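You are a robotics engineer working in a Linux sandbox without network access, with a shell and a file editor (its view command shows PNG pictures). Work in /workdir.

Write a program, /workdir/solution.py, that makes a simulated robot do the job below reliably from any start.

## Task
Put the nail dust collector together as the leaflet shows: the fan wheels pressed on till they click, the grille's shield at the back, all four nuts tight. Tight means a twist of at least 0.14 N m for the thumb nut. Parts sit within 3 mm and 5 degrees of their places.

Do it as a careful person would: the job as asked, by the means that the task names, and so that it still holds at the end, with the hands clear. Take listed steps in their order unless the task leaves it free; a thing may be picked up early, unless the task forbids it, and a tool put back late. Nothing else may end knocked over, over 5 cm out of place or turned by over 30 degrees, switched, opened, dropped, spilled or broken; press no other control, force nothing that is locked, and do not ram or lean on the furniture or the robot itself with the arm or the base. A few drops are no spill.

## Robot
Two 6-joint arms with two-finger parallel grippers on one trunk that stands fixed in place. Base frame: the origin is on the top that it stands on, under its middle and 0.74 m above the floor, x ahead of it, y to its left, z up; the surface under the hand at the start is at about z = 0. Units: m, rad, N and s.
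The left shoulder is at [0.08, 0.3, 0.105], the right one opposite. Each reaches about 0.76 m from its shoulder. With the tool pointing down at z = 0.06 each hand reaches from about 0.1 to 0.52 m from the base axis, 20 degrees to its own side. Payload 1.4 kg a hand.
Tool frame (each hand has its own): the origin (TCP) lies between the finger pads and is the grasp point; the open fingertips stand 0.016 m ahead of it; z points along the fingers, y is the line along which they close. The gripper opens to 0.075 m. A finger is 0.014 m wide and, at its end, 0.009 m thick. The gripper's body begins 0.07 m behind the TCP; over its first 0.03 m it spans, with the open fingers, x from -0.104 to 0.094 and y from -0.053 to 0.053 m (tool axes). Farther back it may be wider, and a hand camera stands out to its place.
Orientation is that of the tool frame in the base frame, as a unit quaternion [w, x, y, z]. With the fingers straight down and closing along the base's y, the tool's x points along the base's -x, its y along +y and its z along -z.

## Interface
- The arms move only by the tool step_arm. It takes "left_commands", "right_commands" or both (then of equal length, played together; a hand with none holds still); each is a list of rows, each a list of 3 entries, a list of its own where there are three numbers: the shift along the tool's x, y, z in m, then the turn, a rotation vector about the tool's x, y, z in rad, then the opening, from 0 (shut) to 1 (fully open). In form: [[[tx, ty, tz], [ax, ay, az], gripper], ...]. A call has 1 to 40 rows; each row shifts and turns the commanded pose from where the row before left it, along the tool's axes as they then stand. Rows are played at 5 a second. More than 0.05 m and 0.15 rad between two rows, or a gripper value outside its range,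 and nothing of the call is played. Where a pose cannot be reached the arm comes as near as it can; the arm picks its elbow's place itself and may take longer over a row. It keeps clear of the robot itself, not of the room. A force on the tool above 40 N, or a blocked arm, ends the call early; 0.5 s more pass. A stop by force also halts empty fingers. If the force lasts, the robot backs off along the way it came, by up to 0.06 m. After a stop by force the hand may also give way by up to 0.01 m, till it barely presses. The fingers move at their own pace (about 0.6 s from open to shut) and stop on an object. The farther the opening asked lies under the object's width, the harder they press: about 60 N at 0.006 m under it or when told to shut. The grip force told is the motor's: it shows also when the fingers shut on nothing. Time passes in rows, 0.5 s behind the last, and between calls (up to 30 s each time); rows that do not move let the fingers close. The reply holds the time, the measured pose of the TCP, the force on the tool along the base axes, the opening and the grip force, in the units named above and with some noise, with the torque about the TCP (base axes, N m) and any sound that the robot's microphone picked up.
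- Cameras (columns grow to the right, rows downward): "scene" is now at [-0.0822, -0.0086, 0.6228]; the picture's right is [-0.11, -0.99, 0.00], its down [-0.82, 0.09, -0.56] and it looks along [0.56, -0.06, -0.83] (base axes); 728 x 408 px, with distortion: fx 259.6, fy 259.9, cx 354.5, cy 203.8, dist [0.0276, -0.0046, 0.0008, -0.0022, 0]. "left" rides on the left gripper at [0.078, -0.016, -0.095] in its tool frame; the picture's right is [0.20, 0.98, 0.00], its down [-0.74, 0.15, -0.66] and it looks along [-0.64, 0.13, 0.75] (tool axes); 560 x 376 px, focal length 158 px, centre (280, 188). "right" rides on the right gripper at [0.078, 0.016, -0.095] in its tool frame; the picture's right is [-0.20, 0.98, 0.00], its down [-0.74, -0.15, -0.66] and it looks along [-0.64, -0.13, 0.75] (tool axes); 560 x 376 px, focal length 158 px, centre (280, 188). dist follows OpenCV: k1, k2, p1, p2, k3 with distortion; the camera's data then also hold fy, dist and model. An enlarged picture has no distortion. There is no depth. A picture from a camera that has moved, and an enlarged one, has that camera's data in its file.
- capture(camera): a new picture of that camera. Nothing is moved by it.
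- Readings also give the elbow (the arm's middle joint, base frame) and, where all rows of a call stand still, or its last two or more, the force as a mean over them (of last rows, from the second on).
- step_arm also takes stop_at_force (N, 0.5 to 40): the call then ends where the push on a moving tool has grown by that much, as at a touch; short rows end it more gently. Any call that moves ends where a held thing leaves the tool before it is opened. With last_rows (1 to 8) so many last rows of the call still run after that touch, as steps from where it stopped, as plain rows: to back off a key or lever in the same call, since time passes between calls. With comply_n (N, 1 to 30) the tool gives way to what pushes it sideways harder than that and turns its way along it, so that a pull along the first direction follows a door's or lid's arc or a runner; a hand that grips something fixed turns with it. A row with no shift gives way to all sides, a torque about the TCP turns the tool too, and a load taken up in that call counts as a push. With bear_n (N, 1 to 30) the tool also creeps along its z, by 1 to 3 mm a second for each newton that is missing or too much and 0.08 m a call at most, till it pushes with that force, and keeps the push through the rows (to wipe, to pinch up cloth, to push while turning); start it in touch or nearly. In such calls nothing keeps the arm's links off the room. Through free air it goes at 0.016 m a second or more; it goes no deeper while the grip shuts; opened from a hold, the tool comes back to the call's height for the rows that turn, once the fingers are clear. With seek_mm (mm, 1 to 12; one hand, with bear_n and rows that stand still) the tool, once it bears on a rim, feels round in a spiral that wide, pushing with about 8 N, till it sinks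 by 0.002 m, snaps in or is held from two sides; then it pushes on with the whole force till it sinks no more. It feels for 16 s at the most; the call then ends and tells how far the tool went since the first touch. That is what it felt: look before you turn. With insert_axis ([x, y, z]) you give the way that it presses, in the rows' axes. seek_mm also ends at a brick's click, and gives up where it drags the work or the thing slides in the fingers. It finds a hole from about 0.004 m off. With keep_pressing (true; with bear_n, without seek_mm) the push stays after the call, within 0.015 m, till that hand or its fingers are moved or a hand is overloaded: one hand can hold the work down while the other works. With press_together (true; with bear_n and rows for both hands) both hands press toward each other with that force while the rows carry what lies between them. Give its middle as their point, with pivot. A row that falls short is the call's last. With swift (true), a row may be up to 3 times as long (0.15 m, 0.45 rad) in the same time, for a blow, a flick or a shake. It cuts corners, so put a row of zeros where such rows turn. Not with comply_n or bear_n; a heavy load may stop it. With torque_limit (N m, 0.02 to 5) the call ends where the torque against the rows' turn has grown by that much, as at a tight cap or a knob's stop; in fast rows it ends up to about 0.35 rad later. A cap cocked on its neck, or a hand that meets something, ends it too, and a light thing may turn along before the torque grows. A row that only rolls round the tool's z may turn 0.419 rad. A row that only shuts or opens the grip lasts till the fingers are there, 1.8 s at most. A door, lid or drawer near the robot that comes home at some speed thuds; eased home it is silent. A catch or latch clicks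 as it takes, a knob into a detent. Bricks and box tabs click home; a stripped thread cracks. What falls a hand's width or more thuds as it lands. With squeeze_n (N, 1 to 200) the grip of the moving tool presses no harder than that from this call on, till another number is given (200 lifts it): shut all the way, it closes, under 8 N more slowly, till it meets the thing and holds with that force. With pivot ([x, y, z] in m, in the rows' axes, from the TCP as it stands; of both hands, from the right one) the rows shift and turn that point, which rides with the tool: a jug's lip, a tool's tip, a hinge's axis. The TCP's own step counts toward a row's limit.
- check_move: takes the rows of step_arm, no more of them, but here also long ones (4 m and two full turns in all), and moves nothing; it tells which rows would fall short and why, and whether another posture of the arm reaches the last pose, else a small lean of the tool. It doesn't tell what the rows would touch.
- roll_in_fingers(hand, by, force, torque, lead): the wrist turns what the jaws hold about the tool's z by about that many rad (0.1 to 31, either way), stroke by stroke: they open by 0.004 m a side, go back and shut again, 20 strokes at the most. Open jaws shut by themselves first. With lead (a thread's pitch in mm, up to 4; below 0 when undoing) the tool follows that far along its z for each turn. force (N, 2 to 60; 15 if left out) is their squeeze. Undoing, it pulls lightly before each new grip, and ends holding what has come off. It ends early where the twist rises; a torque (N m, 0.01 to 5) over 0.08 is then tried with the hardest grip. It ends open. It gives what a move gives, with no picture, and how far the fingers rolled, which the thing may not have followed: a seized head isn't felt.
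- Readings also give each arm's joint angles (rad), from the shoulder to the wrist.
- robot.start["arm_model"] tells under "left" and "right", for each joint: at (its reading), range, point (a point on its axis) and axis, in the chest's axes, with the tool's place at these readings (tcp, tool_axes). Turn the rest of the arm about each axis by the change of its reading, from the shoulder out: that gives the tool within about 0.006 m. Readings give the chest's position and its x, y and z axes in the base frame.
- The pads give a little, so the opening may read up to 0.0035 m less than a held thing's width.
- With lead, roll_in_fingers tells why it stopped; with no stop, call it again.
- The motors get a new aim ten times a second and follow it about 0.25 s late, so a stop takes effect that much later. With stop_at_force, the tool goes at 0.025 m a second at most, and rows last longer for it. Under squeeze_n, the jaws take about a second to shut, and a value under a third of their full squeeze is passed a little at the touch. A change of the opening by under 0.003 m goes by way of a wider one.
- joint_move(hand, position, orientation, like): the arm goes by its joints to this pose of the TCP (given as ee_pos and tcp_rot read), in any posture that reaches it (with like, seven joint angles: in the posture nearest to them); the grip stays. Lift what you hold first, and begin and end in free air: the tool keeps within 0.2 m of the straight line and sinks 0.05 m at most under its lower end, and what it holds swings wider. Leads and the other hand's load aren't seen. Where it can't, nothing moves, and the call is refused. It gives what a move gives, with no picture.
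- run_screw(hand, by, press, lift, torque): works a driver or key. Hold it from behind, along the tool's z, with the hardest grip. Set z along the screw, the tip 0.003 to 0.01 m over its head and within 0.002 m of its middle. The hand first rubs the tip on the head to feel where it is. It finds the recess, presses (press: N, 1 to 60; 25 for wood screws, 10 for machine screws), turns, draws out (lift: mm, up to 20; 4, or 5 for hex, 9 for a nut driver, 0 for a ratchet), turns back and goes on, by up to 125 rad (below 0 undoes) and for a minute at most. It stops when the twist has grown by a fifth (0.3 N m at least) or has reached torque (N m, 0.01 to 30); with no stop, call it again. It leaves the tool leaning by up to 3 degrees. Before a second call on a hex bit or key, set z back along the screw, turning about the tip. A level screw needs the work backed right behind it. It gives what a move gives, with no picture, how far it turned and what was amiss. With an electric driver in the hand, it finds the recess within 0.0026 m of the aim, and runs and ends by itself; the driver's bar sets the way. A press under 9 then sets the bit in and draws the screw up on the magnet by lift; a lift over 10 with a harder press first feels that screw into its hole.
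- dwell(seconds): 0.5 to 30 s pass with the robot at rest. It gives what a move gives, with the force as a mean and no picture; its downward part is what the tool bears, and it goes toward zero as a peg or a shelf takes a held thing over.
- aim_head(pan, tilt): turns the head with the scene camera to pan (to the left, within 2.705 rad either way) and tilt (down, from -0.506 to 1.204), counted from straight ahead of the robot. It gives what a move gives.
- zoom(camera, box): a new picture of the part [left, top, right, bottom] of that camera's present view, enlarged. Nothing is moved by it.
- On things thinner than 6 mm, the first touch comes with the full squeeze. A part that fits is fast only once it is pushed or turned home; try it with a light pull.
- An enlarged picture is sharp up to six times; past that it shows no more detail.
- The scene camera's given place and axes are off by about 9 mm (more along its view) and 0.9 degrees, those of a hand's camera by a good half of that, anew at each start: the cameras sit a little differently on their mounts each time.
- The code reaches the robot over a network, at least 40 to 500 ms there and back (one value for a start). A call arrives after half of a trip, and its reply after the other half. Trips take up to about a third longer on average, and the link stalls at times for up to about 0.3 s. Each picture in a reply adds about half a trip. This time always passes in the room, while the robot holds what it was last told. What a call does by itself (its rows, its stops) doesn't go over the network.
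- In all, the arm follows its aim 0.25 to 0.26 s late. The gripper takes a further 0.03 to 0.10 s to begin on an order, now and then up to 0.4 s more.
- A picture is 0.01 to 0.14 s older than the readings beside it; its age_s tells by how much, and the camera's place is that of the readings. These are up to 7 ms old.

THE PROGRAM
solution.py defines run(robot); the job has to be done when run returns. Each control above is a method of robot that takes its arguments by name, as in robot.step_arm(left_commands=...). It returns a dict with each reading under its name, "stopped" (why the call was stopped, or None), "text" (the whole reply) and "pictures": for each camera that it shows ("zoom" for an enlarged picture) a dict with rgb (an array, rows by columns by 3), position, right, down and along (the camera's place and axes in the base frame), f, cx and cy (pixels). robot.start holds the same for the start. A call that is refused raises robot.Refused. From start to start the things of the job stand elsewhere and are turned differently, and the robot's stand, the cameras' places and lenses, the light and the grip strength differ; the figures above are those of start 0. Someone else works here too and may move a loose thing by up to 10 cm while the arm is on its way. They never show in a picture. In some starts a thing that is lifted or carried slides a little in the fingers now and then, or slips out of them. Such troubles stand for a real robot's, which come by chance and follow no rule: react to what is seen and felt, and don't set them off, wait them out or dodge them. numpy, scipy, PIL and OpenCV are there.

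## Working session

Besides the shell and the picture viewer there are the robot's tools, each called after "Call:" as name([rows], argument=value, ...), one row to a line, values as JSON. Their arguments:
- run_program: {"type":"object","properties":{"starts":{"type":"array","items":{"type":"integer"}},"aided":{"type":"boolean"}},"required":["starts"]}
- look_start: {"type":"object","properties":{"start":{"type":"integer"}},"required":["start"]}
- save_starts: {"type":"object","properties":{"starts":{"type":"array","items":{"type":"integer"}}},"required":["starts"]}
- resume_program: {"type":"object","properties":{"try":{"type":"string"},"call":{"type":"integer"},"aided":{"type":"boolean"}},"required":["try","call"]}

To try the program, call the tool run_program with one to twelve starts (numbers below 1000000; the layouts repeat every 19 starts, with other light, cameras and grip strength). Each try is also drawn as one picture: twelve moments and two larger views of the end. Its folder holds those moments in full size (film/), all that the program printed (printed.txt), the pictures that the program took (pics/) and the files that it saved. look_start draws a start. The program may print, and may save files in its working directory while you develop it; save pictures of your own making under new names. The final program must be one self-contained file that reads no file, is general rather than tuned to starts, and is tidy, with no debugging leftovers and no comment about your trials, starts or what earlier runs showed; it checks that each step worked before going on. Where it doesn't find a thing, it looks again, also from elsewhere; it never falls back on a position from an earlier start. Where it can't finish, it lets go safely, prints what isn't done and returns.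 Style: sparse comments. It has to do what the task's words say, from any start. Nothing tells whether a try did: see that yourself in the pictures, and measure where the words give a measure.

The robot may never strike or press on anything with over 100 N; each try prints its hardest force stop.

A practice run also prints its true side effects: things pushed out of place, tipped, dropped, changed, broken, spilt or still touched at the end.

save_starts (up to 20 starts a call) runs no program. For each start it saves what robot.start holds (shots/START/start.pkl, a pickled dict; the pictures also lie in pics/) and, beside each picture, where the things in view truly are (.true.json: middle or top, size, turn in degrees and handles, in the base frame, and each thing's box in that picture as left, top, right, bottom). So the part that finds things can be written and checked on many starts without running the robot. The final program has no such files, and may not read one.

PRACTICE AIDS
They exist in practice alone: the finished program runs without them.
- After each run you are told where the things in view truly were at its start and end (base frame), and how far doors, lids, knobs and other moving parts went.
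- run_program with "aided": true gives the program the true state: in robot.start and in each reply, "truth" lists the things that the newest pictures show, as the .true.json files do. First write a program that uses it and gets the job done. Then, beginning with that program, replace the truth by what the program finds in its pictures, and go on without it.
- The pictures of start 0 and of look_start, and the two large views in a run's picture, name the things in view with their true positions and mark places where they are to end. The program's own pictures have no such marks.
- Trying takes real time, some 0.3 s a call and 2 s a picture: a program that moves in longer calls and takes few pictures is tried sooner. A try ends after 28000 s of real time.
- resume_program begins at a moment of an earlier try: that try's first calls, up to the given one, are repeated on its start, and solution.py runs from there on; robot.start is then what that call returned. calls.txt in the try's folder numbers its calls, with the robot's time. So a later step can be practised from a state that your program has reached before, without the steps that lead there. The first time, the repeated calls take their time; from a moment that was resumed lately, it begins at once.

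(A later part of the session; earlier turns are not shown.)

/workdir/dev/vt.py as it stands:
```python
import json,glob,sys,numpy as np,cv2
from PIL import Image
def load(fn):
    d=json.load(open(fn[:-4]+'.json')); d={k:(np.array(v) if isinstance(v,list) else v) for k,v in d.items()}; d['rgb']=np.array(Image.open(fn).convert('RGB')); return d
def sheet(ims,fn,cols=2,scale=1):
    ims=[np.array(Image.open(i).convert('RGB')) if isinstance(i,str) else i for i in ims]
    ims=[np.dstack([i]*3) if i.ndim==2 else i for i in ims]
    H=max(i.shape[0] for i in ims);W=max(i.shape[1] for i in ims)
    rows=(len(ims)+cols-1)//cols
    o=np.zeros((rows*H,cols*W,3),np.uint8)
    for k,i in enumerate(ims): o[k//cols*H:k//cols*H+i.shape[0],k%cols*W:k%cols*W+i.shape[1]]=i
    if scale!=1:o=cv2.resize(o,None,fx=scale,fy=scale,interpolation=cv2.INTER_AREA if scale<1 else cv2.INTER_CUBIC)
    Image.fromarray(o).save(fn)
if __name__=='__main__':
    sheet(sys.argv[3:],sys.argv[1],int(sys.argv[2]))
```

View /workdir/runs/051_start130/film.png

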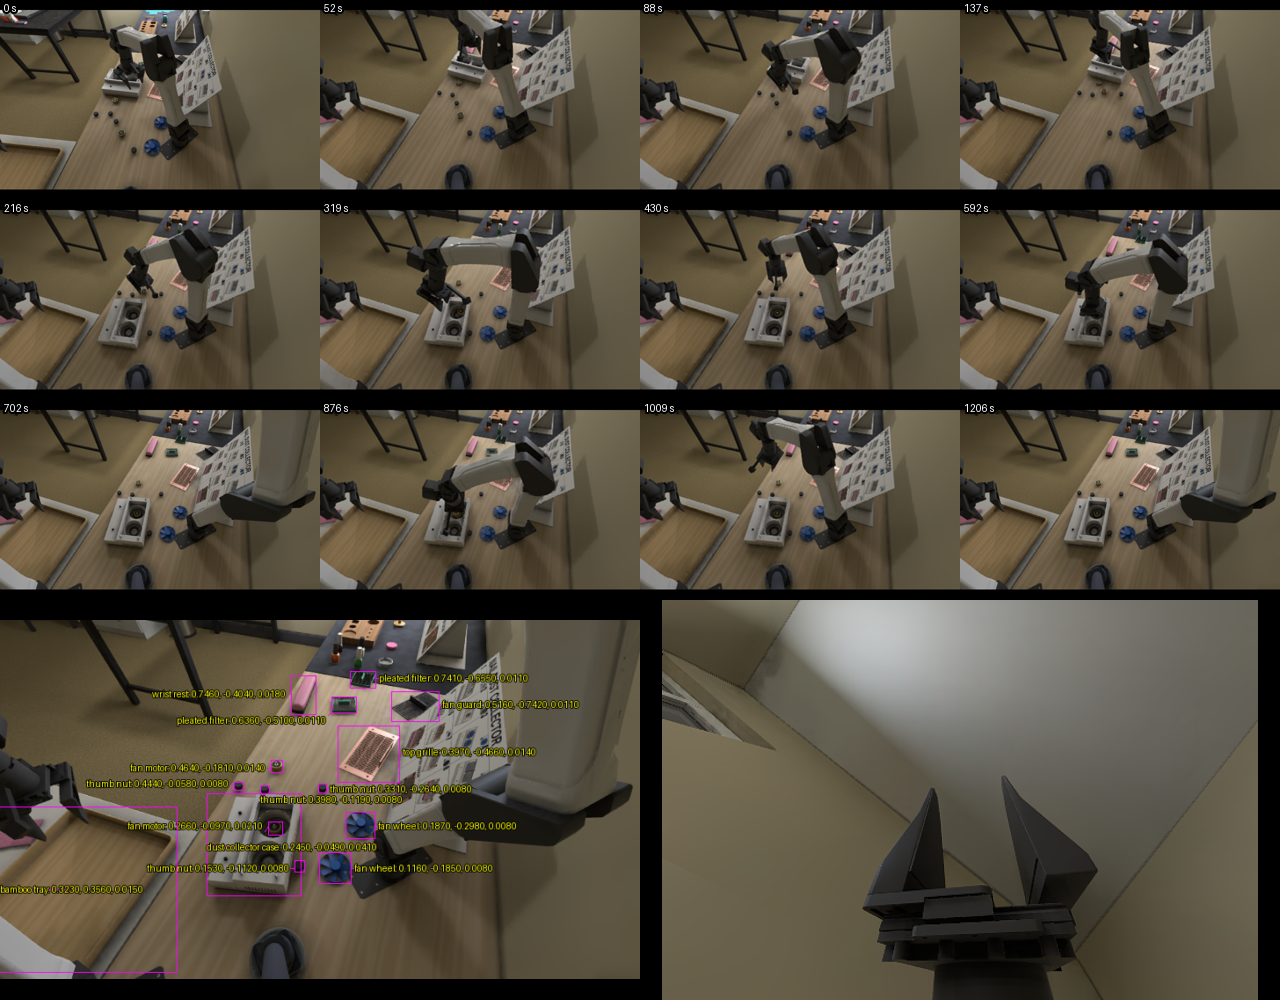

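```bash
cd /workdir && cp -r runs/051_start130 keep/ 2>/dev/null; cat dev/o.py | head -30; ls dev; awk '{printf "%s:%s:%s ", $1,int($2),substr($4,1,4)}' runs/051_start130/calls.txt | cut -c1-5200 | tail -c 4200
```

```text
import sys,glob
sys.path.insert(0,'/workdir/dev')
from vt import sheet
r=sorted(glob.glob(f'/workdir/runs/{sys.argv[1]}*'))[-1];n=[int(x) for x in sys.argv[2:]]
sheet([f'{r}/o{i:03d}.jpg' for i in n],'/workdir/view/a.png',min(3,len(n)) if len(n)!=4 else 2)
D15.pkl
ba.py
ba2.py
base.py
chk.py
common.py
dry.py
dry.sh
e1.py
e10.py
e11.py
e12.py
e13.py
e14.py
e15.py
e16.py
e17.py
e18.py
e19.py
e2.py
e20.py
e21.py
e22.py
e23.py
e24.py
e25.py
e26.py
e3.py
e4.py
e5.py
e6.py
e7.py
e8.py
e9.py
ed.py
f.sh
final.py
hook.py
k0.py
kin.py
l.sh
lay.py
lib.py
log.py
mk.py
o.py
q.py
shapes.py
st.py
sv.py
sw.py
sx.py
sy.py
sz.py
t.py
t10.py
t11.py
t12.py
t13.py
t14.py
t15.py
t16.py
t17.py
t18.py
t19.py
t2.py
t20.py
t21.py
t22.py
t23.py
t24.py
t25.py
t26.py
t27.py
t28.py
t29.py
t3.py
t30.py
t31.py
t32.py
t4.py
t5.py
t6.py
t7.py
t8.py
t9.py
tn.py
tr.py
u10.py
u11.py
u12.py
u13.py
u14.py
u15.py
u16.py
u17.py
u18.py
u19.py
u20.py
u21.py
u22.py
u30.py
u31.py
u32.py
vis.py
vt.py
x1.py
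step 92:135:step 93:135:zoom 94:136:step 95:138:step 96:140:step 97:142:step 98:144:step 99:145:step 100:145:chec 101:146:step 102:155:step 103:157:step 104:158:step 105:160:step 106:161:step 107:162:chec 108:164:step 109:165:step 110:166:step 111:167:capt 112:168:chec 113:174:step 114:175:step 115:176:step 116:176:capt 117:176:chec 118:181:step 119:182:step 120:183:step 121:183:capt 122:185:chec 123:191:step 124:192:step 125:192:capt 126:192:zoom 127:192:zoom 128:192:zoom 129:193:zoom 130:193:zoom 131:193:zoom 132:203:chec 133:210:step 134:211:step 135:211:zoom 136:212:step 137:214:step 138:215:step 139:216:step 140:218:step 141:218:zoom 142:219:chec 143:222:step 144:223:step 145:224:step 146:225:zoom 147:225:capt 148:227:step 149:229:step 150:231:step 151:233:step 152:235:step 153:235:zoom 154:235:capt 155:238:step 156:240:step 157:242:step 158:242:zoom 159:243:capt 160:245:step 161:247:step 162:249:step 163:251:step 164:252:step 165:254:step 166:254:zoom 167:255:capt 168:258:step 169:259:step 170:260:step 171:261:step 172:263:step 173:264:capt 174:265:zoom 175:267:step 176:267:capt 177:267:zoom 178:269:step 179:269:chec 180:270:step 181:271:step 182:273:step 183:274:step 184:276:step 185:278:step 186:279:join 187:281:step 188:283:step 189:284:step 190:286:step 191:288:step 192:289:step 193:290:step 194:292:step 195:293:join 196:293:chec 197:299:step 198:301:step 199:301:capt 200:301:zoom 201:301:zoom 202:301:zoom 203:301:zoom 204:302:zoom 205:302:zoom 206:308:chec 207:313:step 208:314:step 209:315:zoom 210:316:chec 211:318:step 212:319:step 213:319:zoom 214:337:step 215:338:step 216:339:join 217:340:chec 218:345:step 219:346:step 220:346:capt 221:347:zoom 222:347:zoom 223:347:zoom 224:347:zoom 225:347:zoom 226:347:zoom 227:353:chec 228:359:step 229:360:step 230:360:zoom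 231:360:chec 232:362:step 233:363:step 234:363:zoom 235:374:chec 236:374:chec 237:376:chec 238:376:chec 239:376:chec 240:376:chec 241:377:chec 242:382:chec 243:386:step 244:387:step 245:387:zoom 246:389:step 247:390:step 248:392:step 249:393:step 250:394:step 251:394:zoom 252:396:capt 253:397:step 254:399:step 255:400:join 256:400:chec 257:406:step 258:407:step 259:408:capt 260:408:zoom 261:408:zoom 262:408:zoom 263:408:zoom 264:409:zoom 265:409:zoom 266:418:chec 267:424:step 268:425:step 269:425:zoom 270:426:step 271:428:step 272:429:step 273:431:step 274:432:step 275:432:zoom 276:434:chec 277:438:step 278:440:step 279:441:step 280:442:zoom 281:442:zoom 282:444:step 283:446:step 284:448:step 285:450:step 286:451:join 287:452:step 288:454:step 289:456:step 290:456:zoom 291:457:zoom 292:459:step 293:461:step 294:463:step 295:465:step 296:466:join 297:467:step 298:469:step 299:471:step 300:471:zoom 301:472:zoom 302:474:step 303:476:step 304:478:step 305:480:step 306:481:join 307:483:step 308:484:step 309:486:step 310:486:zoom 311:487:zoom 312:490:step 313:492:step 314:494:step 315:495:join 316:497:step 317:498:step 318:500:step 319:500:zoom 320:501:zoom 321:504:step 322:506:step 323:508:step 324:509:join 325:511:step 326:513:step 327:514:step 328:515:zoom 329:515:zoom 330:518:step 331:522:step 332:524:step 333:524:zoom 334:526:step 335:528:step 336:530:step 337:532:step 338:534:step 339:536:step 340:537:step 341:537:zoom 342:543:zoom 343:545:step 344:547:step 345:549:step 346:551:step 347:551:join 348:553:step 349:555:step 350:557:step 351:557:zoom 352:558:zoom 353:560:step 354:562:step 355:563:step 356:564:join 357:566:step 358:568:step 359:570:step 360:570:zoom 361:571:zoom 362:574:step 363:576:step 364:577:step 365:578:join 366:580:step 367:582:step 368:584:step 369:584:zoom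 370:585:zoom 371:588:step 372:590:step 373:592:step 374:592:join 375:594:step 376:596:step 377:598:step 378:598:zoom 379:599:zoom 380:602:step 381:607:step 382:608:step 383:609:zoom 384:610:step 385:612:step 386:613:step 387:615:step 388:617:step 389:619:step 390:621:step 391:621:zoom 392:622:zoom 393:625:step 394:627:step 395:629:step 396:629:join 397:631:step 398:633:step 399:635:step 400:635:zoom 401:636:zoom 402:638:step 403:640:step 404:642:step 405:643:join 406:645:step 407:646:step 408:648:step 409:648:zoom 410:649:zoom 411:652:step 412:654:step 413:656:step 414:657:join 415
```

```bash
cd /workdir && cat > /tmp/sh.py <<'E'
import sys,glob,cv2,numpy as np
r=sys.argv[1];ims=[]
for n in sys.argv[2:]:
    f=glob.glob(f'/workdir/runs/{r}/pics/{int(n):03d}_*.png')[0]
    im=cv2.imread(f);im=cv2.resize(im,(520,350),interpolation=cv2.INTER_AREA)
    im=np.clip(255*(im/255.)**.7,0,255).astype(np.uint8)
    cv2.putText(im,f.split('/')[-1],(4,16),0,.5,(0,255,255),1);ims.append(im)
while len(ims)%3: ims.append(0*ims[0])
cv2.imwrite('/workdir/view/a.png',np.vstack([np.hstack(ims[i:i+3]) for i in range(0,len(ims),3)]))
E
ls runs/051_start130/pics | grep png | sed -n 28,75p | tr '\n' ' '; cat dev/hook.py | head -70
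```

```text
103_zoom.png 104_zoom.png 105_zoom.png 106_zoom.png 111_zoom.png 133_right.png 139_right.png 145_right.png 149_scene.png 150_zoom.png 151_zoom.png 152_zoom.png 153_zoom.png 154_zoom.png 155_zoom.png 160_zoom.png 167_zoom.png 172_zoom.png 173_right.png 180_zoom.png 181_right.png 186_zoom.png 187_right.png 195_zoom.png 196_right.png 202_right.png 203_zoom.png 205_right.png 206_zoom.png 231_scene.png 232_zoom.png 233_zoom.png 234_zoom.png 235_zoom.png 236_zoom.png 237_zoom.png 241_zoom.png 246_zoom.png 254_scene.png 255_zoom.png 256_zoom.png 257_zoom.png 258_zoom.png 259_zoom.png 260_zoom.png 264_zoom.png 268_zoom.png 280_zoom.png 

import pickle as _pickle, time as _time, base64 as _b64, zlib as _zlib, traceback as _tb
np.set_printoptions(precision=1, suppress=True, linewidth=200)
MMDEG = np.repeat([MM, DEG], 3)
class Logged:
    def __init__(s, robot, n=0):
        s._r = robot; s.start = robot.start; s.Refused = robot.Refused; s.n = n; s.clock = 0; s.log = []
    def __getattr__(s, name):
        f = getattr(s._r, name)
        def g(**k):
            s.n += 1
            if s.clock > DEV.get('limit', 3400): raise KeyboardInterrupt
            r = f(**k); s.clock = r.get('clock', s.clock)
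            s.log.append((s.n, name, k, {a: b for a, b in r.items() if a != 'pictures'}))
            if r.get('stopped'): note('STOPPED', name, r['stopped'])
            for line in r['text'].split('\n'):
                if 'thud' in line or 'crack' in line: note('HEARD', line)
            return r
        return g
_L = None
_file = open('log.txt', 'w')
_count = [0]
def note(*a, pic=None):
    tag = ''
    if pic:
        view, shape, T = pic; im = view.rgb.copy(); _count[0] += 1
        im[(view.mask > 0) & (cv2.erode(view.mask, np.ones((3, 3))) == 0)] = (0, 255, 255)
        try:
            for p in view.visible(shape, T, (), 5)[1]: cv2.circle(im, tuple(np.rint(p * 16).astype(int)), 9, (255, 0, 0), -1, cv2.LINE_AA, 4)
        except Exception: pass
        tag = f'#{_count[0]}'; cv2.imwrite(f'o{_count[0]:03d}.jpg', im[..., ::-1], [cv2.IMWRITE_JPEG_QUALITY, 90])
        if DEV.get('views', 1): _views.append((_count[0], _L.n, view.T, view.f, view.centre, T, _job and _job.arm.gap, _job and _job.arm.mount))
    print(f'{_L.n} {_L.clock:.0f}s', *a, tag, file=_file, flush=True)
_views = []
_job = None
def checkpoint(job):
    robot = job.robot; job.robot = job.arm.robot = None; reply = job.arm.reply; job.arm.reply = {k: v for k, v in reply.items() if k != 'pictures'}
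    def plain(o, seen):
        if isinstance(o, (Eyes, Arm, Calibration, Thing)):
            if id(o) in seen: return ('@ref', seen[id(o)])
            seen[id(o)] = len(seen); k = seen[id(o)]
            return ('@obj', type(o).__name__, k, {a: plain(b, seen) for a, b in o.__dict__.items() if a != 'shape'})
        if isinstance(o, list): return [plain(x, seen) for x in o]
        if isinstance(o, dict): return {a: plain(b, seen) for a, b in o.items()}
        return o
    whole = {k: (v if k != 'rgb' else v * 0) for k, v in robot.start['pictures']['right'].items()}
    open(f'state{_L.n}.z', 'wb').write(_zlib.compress(_pickle.dumps((_L.n, plain(job, {}), whole)), 9))
    job.robot = job.arm.robot = robot
    note('CHECKPOINT', len(job.seated))
    if 13 - len(job.todo()) >= DEV.get('until', 99): raise KeyboardInterrupt
def _restore(o, seen):
    if isinstance(o, tuple) and o and isinstance(o[0], str) and o[0] == '@ref': return seen[o[1]]
    if isinstance(o, tuple) and o and isinstance(o[0], str) and o[0] == '@obj':
        x = seen[o[2]] = object.__new__(globals()[o[1]])
        for a, b in o[3].items(): setattr(x, a, _restore(b, seen))
        if o[1] == 'Thing': x.shape = SHAPES[x.kind]; x.__dict__.setdefault('doubtful', False)
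        return x
    if isinstance(o, list): return [_restore(x, seen) for x in o]
    if isinstance(o, dict): return {a: _restore(b, seen) for a, b in o.items()}
    return o
def run(robot):
    global _L, _job
    t = _time.time(); _L = Logged(robot)
    if DEV.get('state'):
        _L.n, state, whole = _pickle.loads(_zlib.decompress(_b64.b64decode(DEV['state'])))
        _L.start = dict(robot.start, pictures={'right': whole})
        _job = _restore(state, {}); _job.robot = _job.arm.robot = _L; _job.calibration.apply()
        _job.arm.heard = ''
        if not hasattr(_job, 'troubles'): _job.troubles, _job.random, _job.source = 0, np.random.default_rng(0), None
```

```bash
cd /workdir && python3 /tmp/sh.py 051_start130 186 195 196 202 203 206 241 246 280
```

```text
(no output)
```

View /workdir/view/a.png

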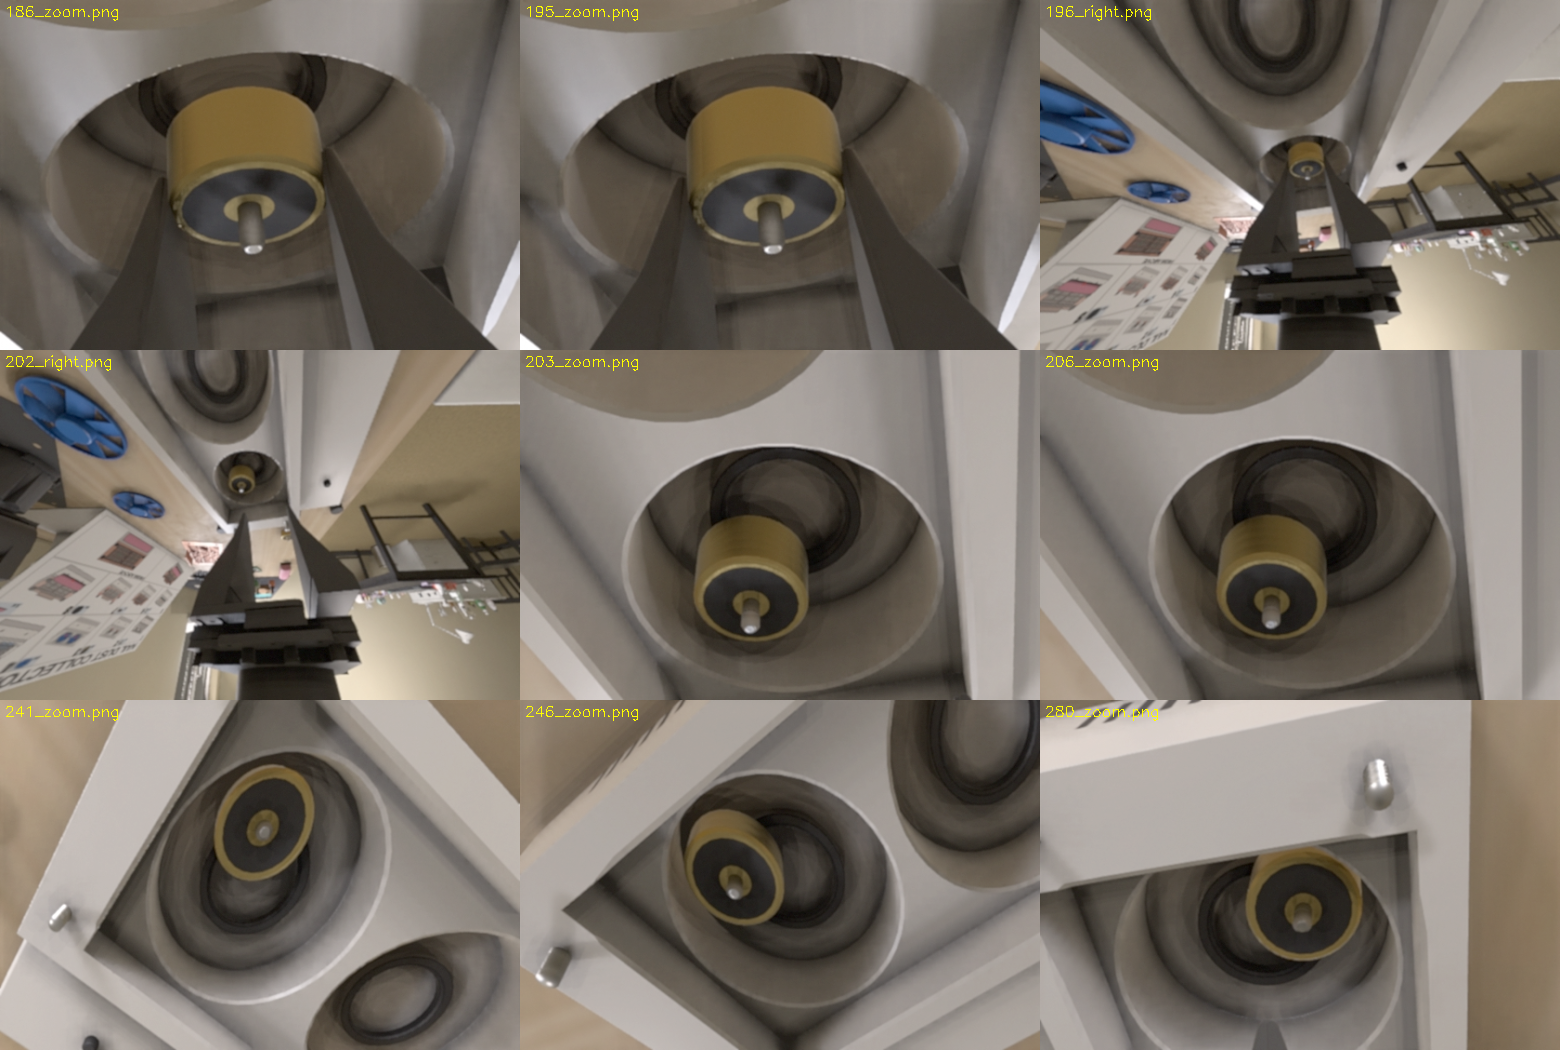

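```bash
cd /workdir && cat dev/mk.py dev/ed.py; sed -n 70,100p dev/hook.py; grep -n "note(" src/s[6-9]*.py src/t1*.py | cut -c1-170 | head -60; ls src
```

```text
import sys,glob,base64
DEV={};extra=''
for a in sys.argv[1:]:
    k,v=a.split('=')
    if k=='state': DEV[k]=base64.b64encode(open(v,'rb').read()).decode()
    elif k=='exp': extra=open(v).read()
    else: DEV[k]=eval(v)
s=''.join(open(f).read() for f in sorted(glob.glob('/workdir/src/[st][1-9]*.py')))
open('/workdir/solution.py','w').write(s+f'\n\nDEV = {DEV!r}\n'+open('/workdir/dev/hook.py').read()+extra)
import glob
def sub(fn,a,b,cnt=1):
    fn=glob.glob(f'/workdir/src/{fn}*.py')[0];s=open(fn).read();assert a in s,(fn,a);open(fn,'w').write(s.replace(a,b,cnt))
def between(fn,a,b,new):
    fn=glob.glob(f'/workdir/src/{fn}*.py')[0];s=open(fn).read();i=s.index(a);j=s.index(b,i+1) if b else len(s);open(fn,'w').write(s[:i]+new+s[j:])
        if not hasattr(_job, 'troubles'): _job.troubles, _job.random, _job.source = 0, np.random.default_rng(0), None
        _job.__dict__.setdefault('ghosts', []); _job.__dict__.setdefault('refused', [])
        for x in _job.things: x.__dict__.setdefault('stud', None); x.__dict__.setdefault('doubtful', False)
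        if not hasattr(_job, 'ready'):
            _job.ready = True
            for x in _job.things: x.fast = x.seat is not None; x.turned = 0.
    else:
        _job = Job(_L)
    try: (experiment if 'experiment' in globals() else Job.work)(_job)
    except KeyboardInterrupt: pass
    except Exception:
        note(_tb.format_exc()); print(_tb.format_exc()[-300:])
    finally:
        _pickle.dump((_L.log, _views), open('log.pkl', 'wb')); note('real', round(_time.time() - t), 'cpu', round(_time.process_time()))
src/s6_calib.py:95:        note('sight', round(quality, 2), untwist(inv(seen) @ T) / MMDEG, pic=(view, SHAPES['case'], T))
src/s9_job.py:75:        note('measure', thing.kind, round(quality, 2), untwist(inv(T) @ view.T @ seen) / MMDEG, pic=(view, thing.shape, seen))
src/s9_job.py:135:                note('survey', kind, [(round(m, 2), *(T[:2, 3] / MM).round().tolist()) for m, T in found])
src/s9_job.py:170:            note('calibrate', calibration.x[:6] / DEG, calibration.x[6:9] / MM, STAND / MM)
src/s9_job.py:194:        for view, _ in sights: note('examine', kind, round(quality, 2), near[:3, 3] / MM, T[:3, 3] / MM, round(lean_of(T) / DEG), pic=(view, FALLEN[kind
src/s9_job.py:217:            note('refind', thing.kind, [(round(m, 2), *(T[:2, 3] / MM).round().tolist()) for m, T in found], pic=(view, thing.shape, inv(view.T) @ (foun
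src/s9_job.py:248:            note('search', kind, place / MM, [(round(m, 2), *(T[:2, 3] / MM).round().tolist()) for m, T in found], [(round(m, 2), *(T[:3, 3] / MM).round
src/s9_job.py:336:        note('at grasp', kind, round(miss / MM, 1), untwist(inv(fk(q)) @ arm.tool) / MMDEG, arm.lag / DEG)
src/s9_job.py:341:        note('grip', round(arm.gap / MM, 1), arm.reply['right_grip_force'], offset / MMDEG)
src/s9_job.py:378:        note('put', untwist(inv(T) @ arm.tool @ inv(self.grip)) / MMDEG)
src/s9_job.py:405:            note('stow', thing.kind, round(cost, 1), thing.T[:2, 3] / MM, place[:2, 3] / MM)
src/s9_job.py:421:        note('turn over', round(cost, 1), (thing.T @ G)[:3, 2:].T * 1000, place[:3, 3] / MM)
src/s9_job.py:428:        note('at grasp', thing.kind, untwist(inv(T @ G) @ arm.tool) / MMDEG)
src/s9_job.py:433:        note('pinched', arm.gap / MM)
src/s9_job.py:465:            note('bring', thing.kind, round(now, 1), [(round(c, 1), o and o.kind) for c, o, _ in options], step)
src/s9_job.py:498:        note('pressed', (start - fk(q)[:3, 3]) / MM)
src/s9_job.py:505:        note('dragged', step / MM, moved / MM)
src/s9_job.py:536:            note('case place', round(reach_of(place), 2), round(bearing_of(place) / DEG), round(yaw_of(place) / DEG), [t.kind for t in clash], round(cos
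src/s9_job.py:556:        note('carried', untwist(inv(place) @ arm.tool @ inv(self.grip)) / MMDEG, arm.gap / MM)
src/t1_fit.py:20:            note('fetch', kind, thing.T[:2, 3] / MM, [round(c, 1) for c, _ in holds[:3]])
src/t1_fit.py:48:            note('held', slack, round(quality, 2), untwist(inv(self.grip) @ inv(seen) @ camera) / MMDEG, pic=(view, thing.shape, seen))
src/t1_fit.py:101:        note('settled', round(miss / MM, 2))
src/t1_fit.py:115:            note('hover', untwist(inv(place) @ fk(self.arm.q + lift) @ inv(self.grip)) / MMDEG)
src/t1_fit.py:125:        note('dipped', untwist(inv(place) @ arm.tool @ inv(self.grip)) / MMDEG, arm.reply['right_wrist_force'], arm.heard)
src/t1_fit.py:129:            note('stirred', untwist(inv(place) @ arm.tool @ inv(self.grip)) / MMDEG, arm.reply['right_wrist_force'])
src/t1_fit.py:133:            note('lowered', untwist(inv(place) @ arm.tool @ inv(self.grip)) / MMDEG, arm.reply['right_wrist_force'], arm.heard)
src/t1_fit.py:163:        note('stud', round(contrast, 2), (inv(place) @ stud)[:2, 3] / MM, pic=(view, Shape((0, 0, 4.6, 11)), inv(view.T) @ stud))
src/t1_fit.py:184:        note('turn', round(cost, 1))
src/t1_fit.py:226:            note('seated', kind, round(quality, 2), untwist(off) / MMDEG)
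src/t1_fit.py:261:            note('click', force, arm.heard)
src/t1_fit.py:299:            note('wring', stopped and stopped[:20], untwist(inv(T) @ arm.tool) / MMDEG)
src/t1_fit.py:331:                note('tight', round(nut.turned, 1))
src/t1_fit.py:340:            note('stroke', round(nut.turned, 1), snug, round(arm.gap / MM, 1), untwist(inv(place @ holds[reached]) @ arm.tool) / MMDEG)
src/t1_fit.py:412:                note('TROUBLE', _tb.format_exc() if not isinstance(trouble, Trouble) else trouble)
s1_geom.py
s2_shapes.py
s3_view.py
s4_arm.py
s5_world.py
s6_calib.py
s7_spot.py
s8_plan.py
s9_job.py
t1_fit.py
```

```bash
cd /workdir && python3 dev/mk.py limit=400
```

```text
(no output)
```

Call:
run_program(starts=[130], aided=true)

```text
start 130: the program ran to its end; ended at 405 s after 266 calls; force stops 0; side effects: dc wheel1 is still touched; picture: runs/052_start130/film.png
truly, at the start (base frame, m): dust collector case middle [0.538, -0.288, 0.041], turned -138.0 degrees; fan motor middle [0.464, -0.183, 0.014], turned -55.0 degrees; pleated filter middle [0.636, -0.51, 0.011], turned -27.0 degrees; fan motor middle [0.257, -0.109, 0.014], turned -3.0 degrees; pleated filter middle [0.741, -0.655, 0.011], turned -137.0 degrees; fan guard middle [0.516, -0.742, 0.011], turned -83.0 degrees; top grille middle [0.397, -0.466, 0.014], turned 122.0 degrees; wrist rest middle [0.746, -0.404, 0.018], turned 140.0 degrees; fan wheel middle [0.187, -0.298, 0.008], turned 151.0 degrees; fan wheel middle [0.116, -0.185, 0.008], turned -117.0 degrees; thumb nut middle [0.335, -0.12, 0.008], turned 156.0 degrees; thumb nut middle [0.398, -0.119, 0.008], turned 0.0 degrees; thumb nut middle [0.444, -0.058, 0.008], turned -28.0 degrees; thumb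 nut middle [0.153, -0.112, 0.008], turned -179.0 degrees; bamboo tray middle [0.323, 0.356, 0.015], turned 45.0 degrees; dust collector leaflet middle [0.224, -0.56, 0.133], turned 135.0 degrees
truly, at the end (base frame, m): dust collector case middle [0.253, -0.03, 0.041], turned 146.0 degrees; fan motor middle [0.2, -0.03, 0.021], turned -100.0 degrees; fan motor middle [0.271, -0.078, 0.021], turned -98.0 degrees; pleated filter middle [0.741, -0.655, 0.011], turned -137.0 degrees; fan guard middle [0.516, -0.742, 0.011], turned -83.0 degrees; top grille middle [0.397, -0.466, 0.014], turned 122.0 degrees; wrist rest middle [0.746, -0.404, 0.018], turned 140.0 degrees; fan wheel middle [0.271, -0.078, 0.033], turned -113.0 degrees; fan wheel middle [0.197, -0.026, 0.099], turned 179.0 degrees; thumb nut middle [0.334, -0.284, 0.008], turned 111.0 degrees; thumb nut middle [0.444, -0.058, 0.008], turned -28.0 degrees; thumb nut middle [0.153, -0.112, 0.008], turned -179.0 degrees; bamboo tray middle [0.323, 0.356, 0.015], turned 45.0 degrees
```

```bash
cd /workdir; d=$(ls -d runs/*_start130 | tail -1); echo $d; ls $d | grep state; grep -n -A60 "fetch motor" $d/log.txt | cut -c1-190 | head -80
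```

```text
runs/052_start130
state130.z
state159.z
state192.z
state239.z
65:130 213s fetch motor [ 359.6 -225.5] [np.float64(1.7), np.float64(1.8), np.float64(1.8)] 
66-134 229s measure motor 0.67 [ 3.   0.9 -5.  -0.1  0.4  0.1] #15
67-137 234s at grasp motor 0.5 [ 1.3 -0.2  1.5 -0.2  0.2  0. ] [-0.  -0.7 -0.3  0.3  0.1  0.1] 
68-138 235s grip 29.7 56.3 [ 2.   0.   2.5 -0.   0.4 -0. ] 
69-140 237s held 1 0.58 [ 0.5  0.3  0.7 -0.2 -0.5 -0.3] #16
70-140 237s turn 1.7 
71-145 244s held 1 0.53 [-0.4  0.   0.5  0.1  0.   0. ] #17
72-146 244s measure case 0.66 [ 1.  -1.1  2.4 -0.1 -0.3 -0.1] #18
73-150 252s settled 0.56 
74-151 252s held 0.4 0.53 [ 0.1 -0.  -0.1 -0.2  0.  -0.2] #19
75-152 252s measure case 0.56 [ 0.2 -0.1  2.9 -0.5 -0.6 -0.1] #20
76-152 252s hover [-0.1  0.4 10.6 -0.6 -0.2 -0.2] 
77-153 257s dipped [ 0.4 -2.2  2.9 -1.8 -0.4 -0.2] [-3.8, -3.4, -1.3]  
78-154 258s lowered [ 0.2  0.1 -2.2 -0.5 -0.1 -0.1] [2.9, 5.9, 2.7]  
79-158 262s measure case 0.67 [-0.1  0.2  3.1 -0.1  0.1  0. ] #21
80-159 262s measure motor 0.82 [-1.6 -0.1 -1.4  0.   0.9  0.1] #22
81-159 262s seated motor 0.82 [-1.6 -0.1 -1.4  0.   0.9  0.1] 
82-159 262s CHECKPOINT 1 
83:159 262s fetch motor [ 461.5 -185.1] [np.float64(3.0), np.float64(3.1), np.float64(3.1)] 
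84-163 267s measure motor 0.66 [ 3.7  0.6 -5.  -0.2  0.5  0. ] #23
85-167 274s at grasp motor 0.5 [ 0.4 -0.1 -0.5 -0.1 -0.3  0.1] [ 0.3 -0.8 -0.5  0.4  0.4  0.2] 
86-168 275s grip 30.6 57.2 [ 1.1 -0.   1.  -0.  -0.1  0. ] 
87-170 276s held 1 0.52 [ 0.2  0.2  1.2 -0.  -0.8 -0.3] #24
88-170 276s turn 2.8 
89-175 284s held 1 0.54 [-0.2  0.   0.1  0.   0.3  0. ] #25
90-176 284s measure case 0.62 [-1.1 -0.6  2.8 -0.2 -0.5  0.1] #26
91-180 292s settled 0.53 
92-181 292s held 0.4 0.34 [-0.8 -0.1  0.6 -0.5  2.3 -0. ] #27
93-181 292s held 1 0.38 [ 0.7  0.  -1.6 -0.8  3.2 -0.3] #28
94-181 292s held 5 0.36 [ 0.5  0.1 -1.3 -0.3  3.   0.1] #29
95-181 292s held 3 0.39 [ 1.4  0.2 -2.7 -0.1  3.6  0.3] #30
96-181 292s held 3 0.38 [ 1.4  0.2 -2.6 -0.2  3.6  0.2] #31
97-182 292s measure case 0.55 [ 0.3 -0.8  2.8 -0.4 -1.   0.1] #32
98-182 292s hover [ 2.5 -0.6 10.3  0.1 -3.4 -0.5] 
99-183 302s settled 0.38 
100-184 302s held 0.4 0.5 [ 0.1  0.1  0.2  0.5 -0.7 -0. ] #33
101-185 302s measure case 0.54 [ 0.2  0.4  2.3 -0.5 -1.   0.1] #34
102-185 302s hover [-0.7  0.4 11.9  0.1  0.8  0.2] 
103-186 306s dipped [ 0.  -2.5  3.4 -1.4  0.4  0.2] [-1.1, -2.7, -1.0]  
104-187 308s lowered [-0.7 -1.4  2.2 -0.7  0.5  0.3] [1.4, 2.0, 4.9]  
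105-191 312s measure case 0.65 [ 0.8  1.6  2.8 -0.  -0.8  0. ] #35
106-192 312s measure motor 0.85 [-0.6 -0.6 -1.2 -0.5  0.5 -0.1] #36
107-192 312s seated motor 0.85 [-0.6 -0.6 -1.2 -0.5  0.5 -0.1] 
108-192 312s CHECKPOINT 2 
109-200 312s fetch wheel [ 188.6 -301.1] [np.float64(1.6), np.float64(1.7), np.float64(2.1)] 
110-204 319s measure wheel 0.63 [-1.6  3.7 -4.2  0.9  1.   0.4] #37
111-207 324s at grasp wheel 1.1 [ 0.5 -1.2  2.1  0.5  0.7  0. ] [-0.4 -0.2 -0.3  0.2  0.1 -0. ] 
112-208 325s grip 22.1 57.4 [ 1.  -0.   2.   0.   0.7 -0. ] 
113-210 326s held 1 0.61 [ 0.4  0.   0.2 -0.7  0.7 -0.3] #38
114-210 326s turn 2.0 
115-215 334s held 1 0.61 [-0.1  0.2  0.2  0.5 -0.5 -0.1] #39
116-216 334s measure case 0.62 [-0.8 -0.7  2.5  0.  -0.5 -0.2] #40
117-220 342s settled 0.53 
118-221 342s held 0.4 0.5 [ 0.  -0.1  0.5 -0.3 -0.3 -0.1] #41
119-222 342s measure case 0.6 [-0.2 -0.6  2.2 -0.  -0.8  0.1] #42
120-222 342s hover [ 0.1  0.7 11.5 -0.   0.4 -0.6] 
121-224 348s settled 0.27 
122-225 348s held 0.4 0.53 [-1.6  0.7  2.2  0.3 -0.5  0.3] #43
123-226 348s measure case 0.6 [ 0.2 -0.3  2.  -0.2 -0.9  0.2] #44
124-226 348s hover [-2.3  1.  12.8  0.7  0.3  0. ] 
125-229 356s settled 0.44 
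126-230 356s held 0.4 0.52 [-0.   0.  -0.1  0.2 -0.  -0. ] #45
127-231 356s measure case 0.58 [-0.2 -0.2  2.2 -0.4 -0.7  0. ] #46
128-231 356s hover [ 0.5  0.4 10.   0.5 -0.1 -0.2] 
129-232 361s dipped [-0.   0.8 10.   0.6 -0.1  0.1] [-3.8, -3.4, 5.3]  
130-233 365s stirred [-1.5  0.9  1.8  1.5  0.7  0.1] [0.0, 1.2, 1.7] 
131-234 367s lowered [-1.3  1.8  1.7  0.6  0.   0.2] [0.8, -0.3, 4.5] snap 
132-238 371s measure case 0.61 [ 0.2  0.8  2.9 -0.  -0.7 -0.1] #47
133-239 371s measure wheel 0.61 [ 1.3 -0.1 -1.2  0.6  0.5  1. ] #48
134-239 371s seated wheel 0.61 [ 1.3 -0.1 -1.2  0.6  0.5  1. ] 
135-239 371s CHECKPOINT 3 
136-247 371s fetch wheel [ 117.3 -186.8] [np.float64(1.0), np.float64(1.3), np.float64(2.1)] 
137-251 378s measure wheel 0.57 [ 1.   2.8 -2.8  0.2  1.7  1. ] #49
138-255 387s at grasp wheel 0.5 [ 0.5  0.2  0.9 -0.2  0.4 -0.2] [-0.  -0.4 -0.3  0.5  0.3  0.1] 
139-256 388s grip 22.3 57.4 [ 0.2 -0.   1.  -0.   0.4  0. ] 
140-258 389s held 1 0.48 [ 1.1  0.2  0.3  0.5 -0.6 -0. ] #50
141-258 389s turn 2.0 
142-264 398s held 1 0.69 [-2.9  0.   0.  -0.1 13.7 -0.4] #51
143-264 398s held 5 0.69 [-2.9  0.1  0.1  0.1 13.7  0. ] #52
```

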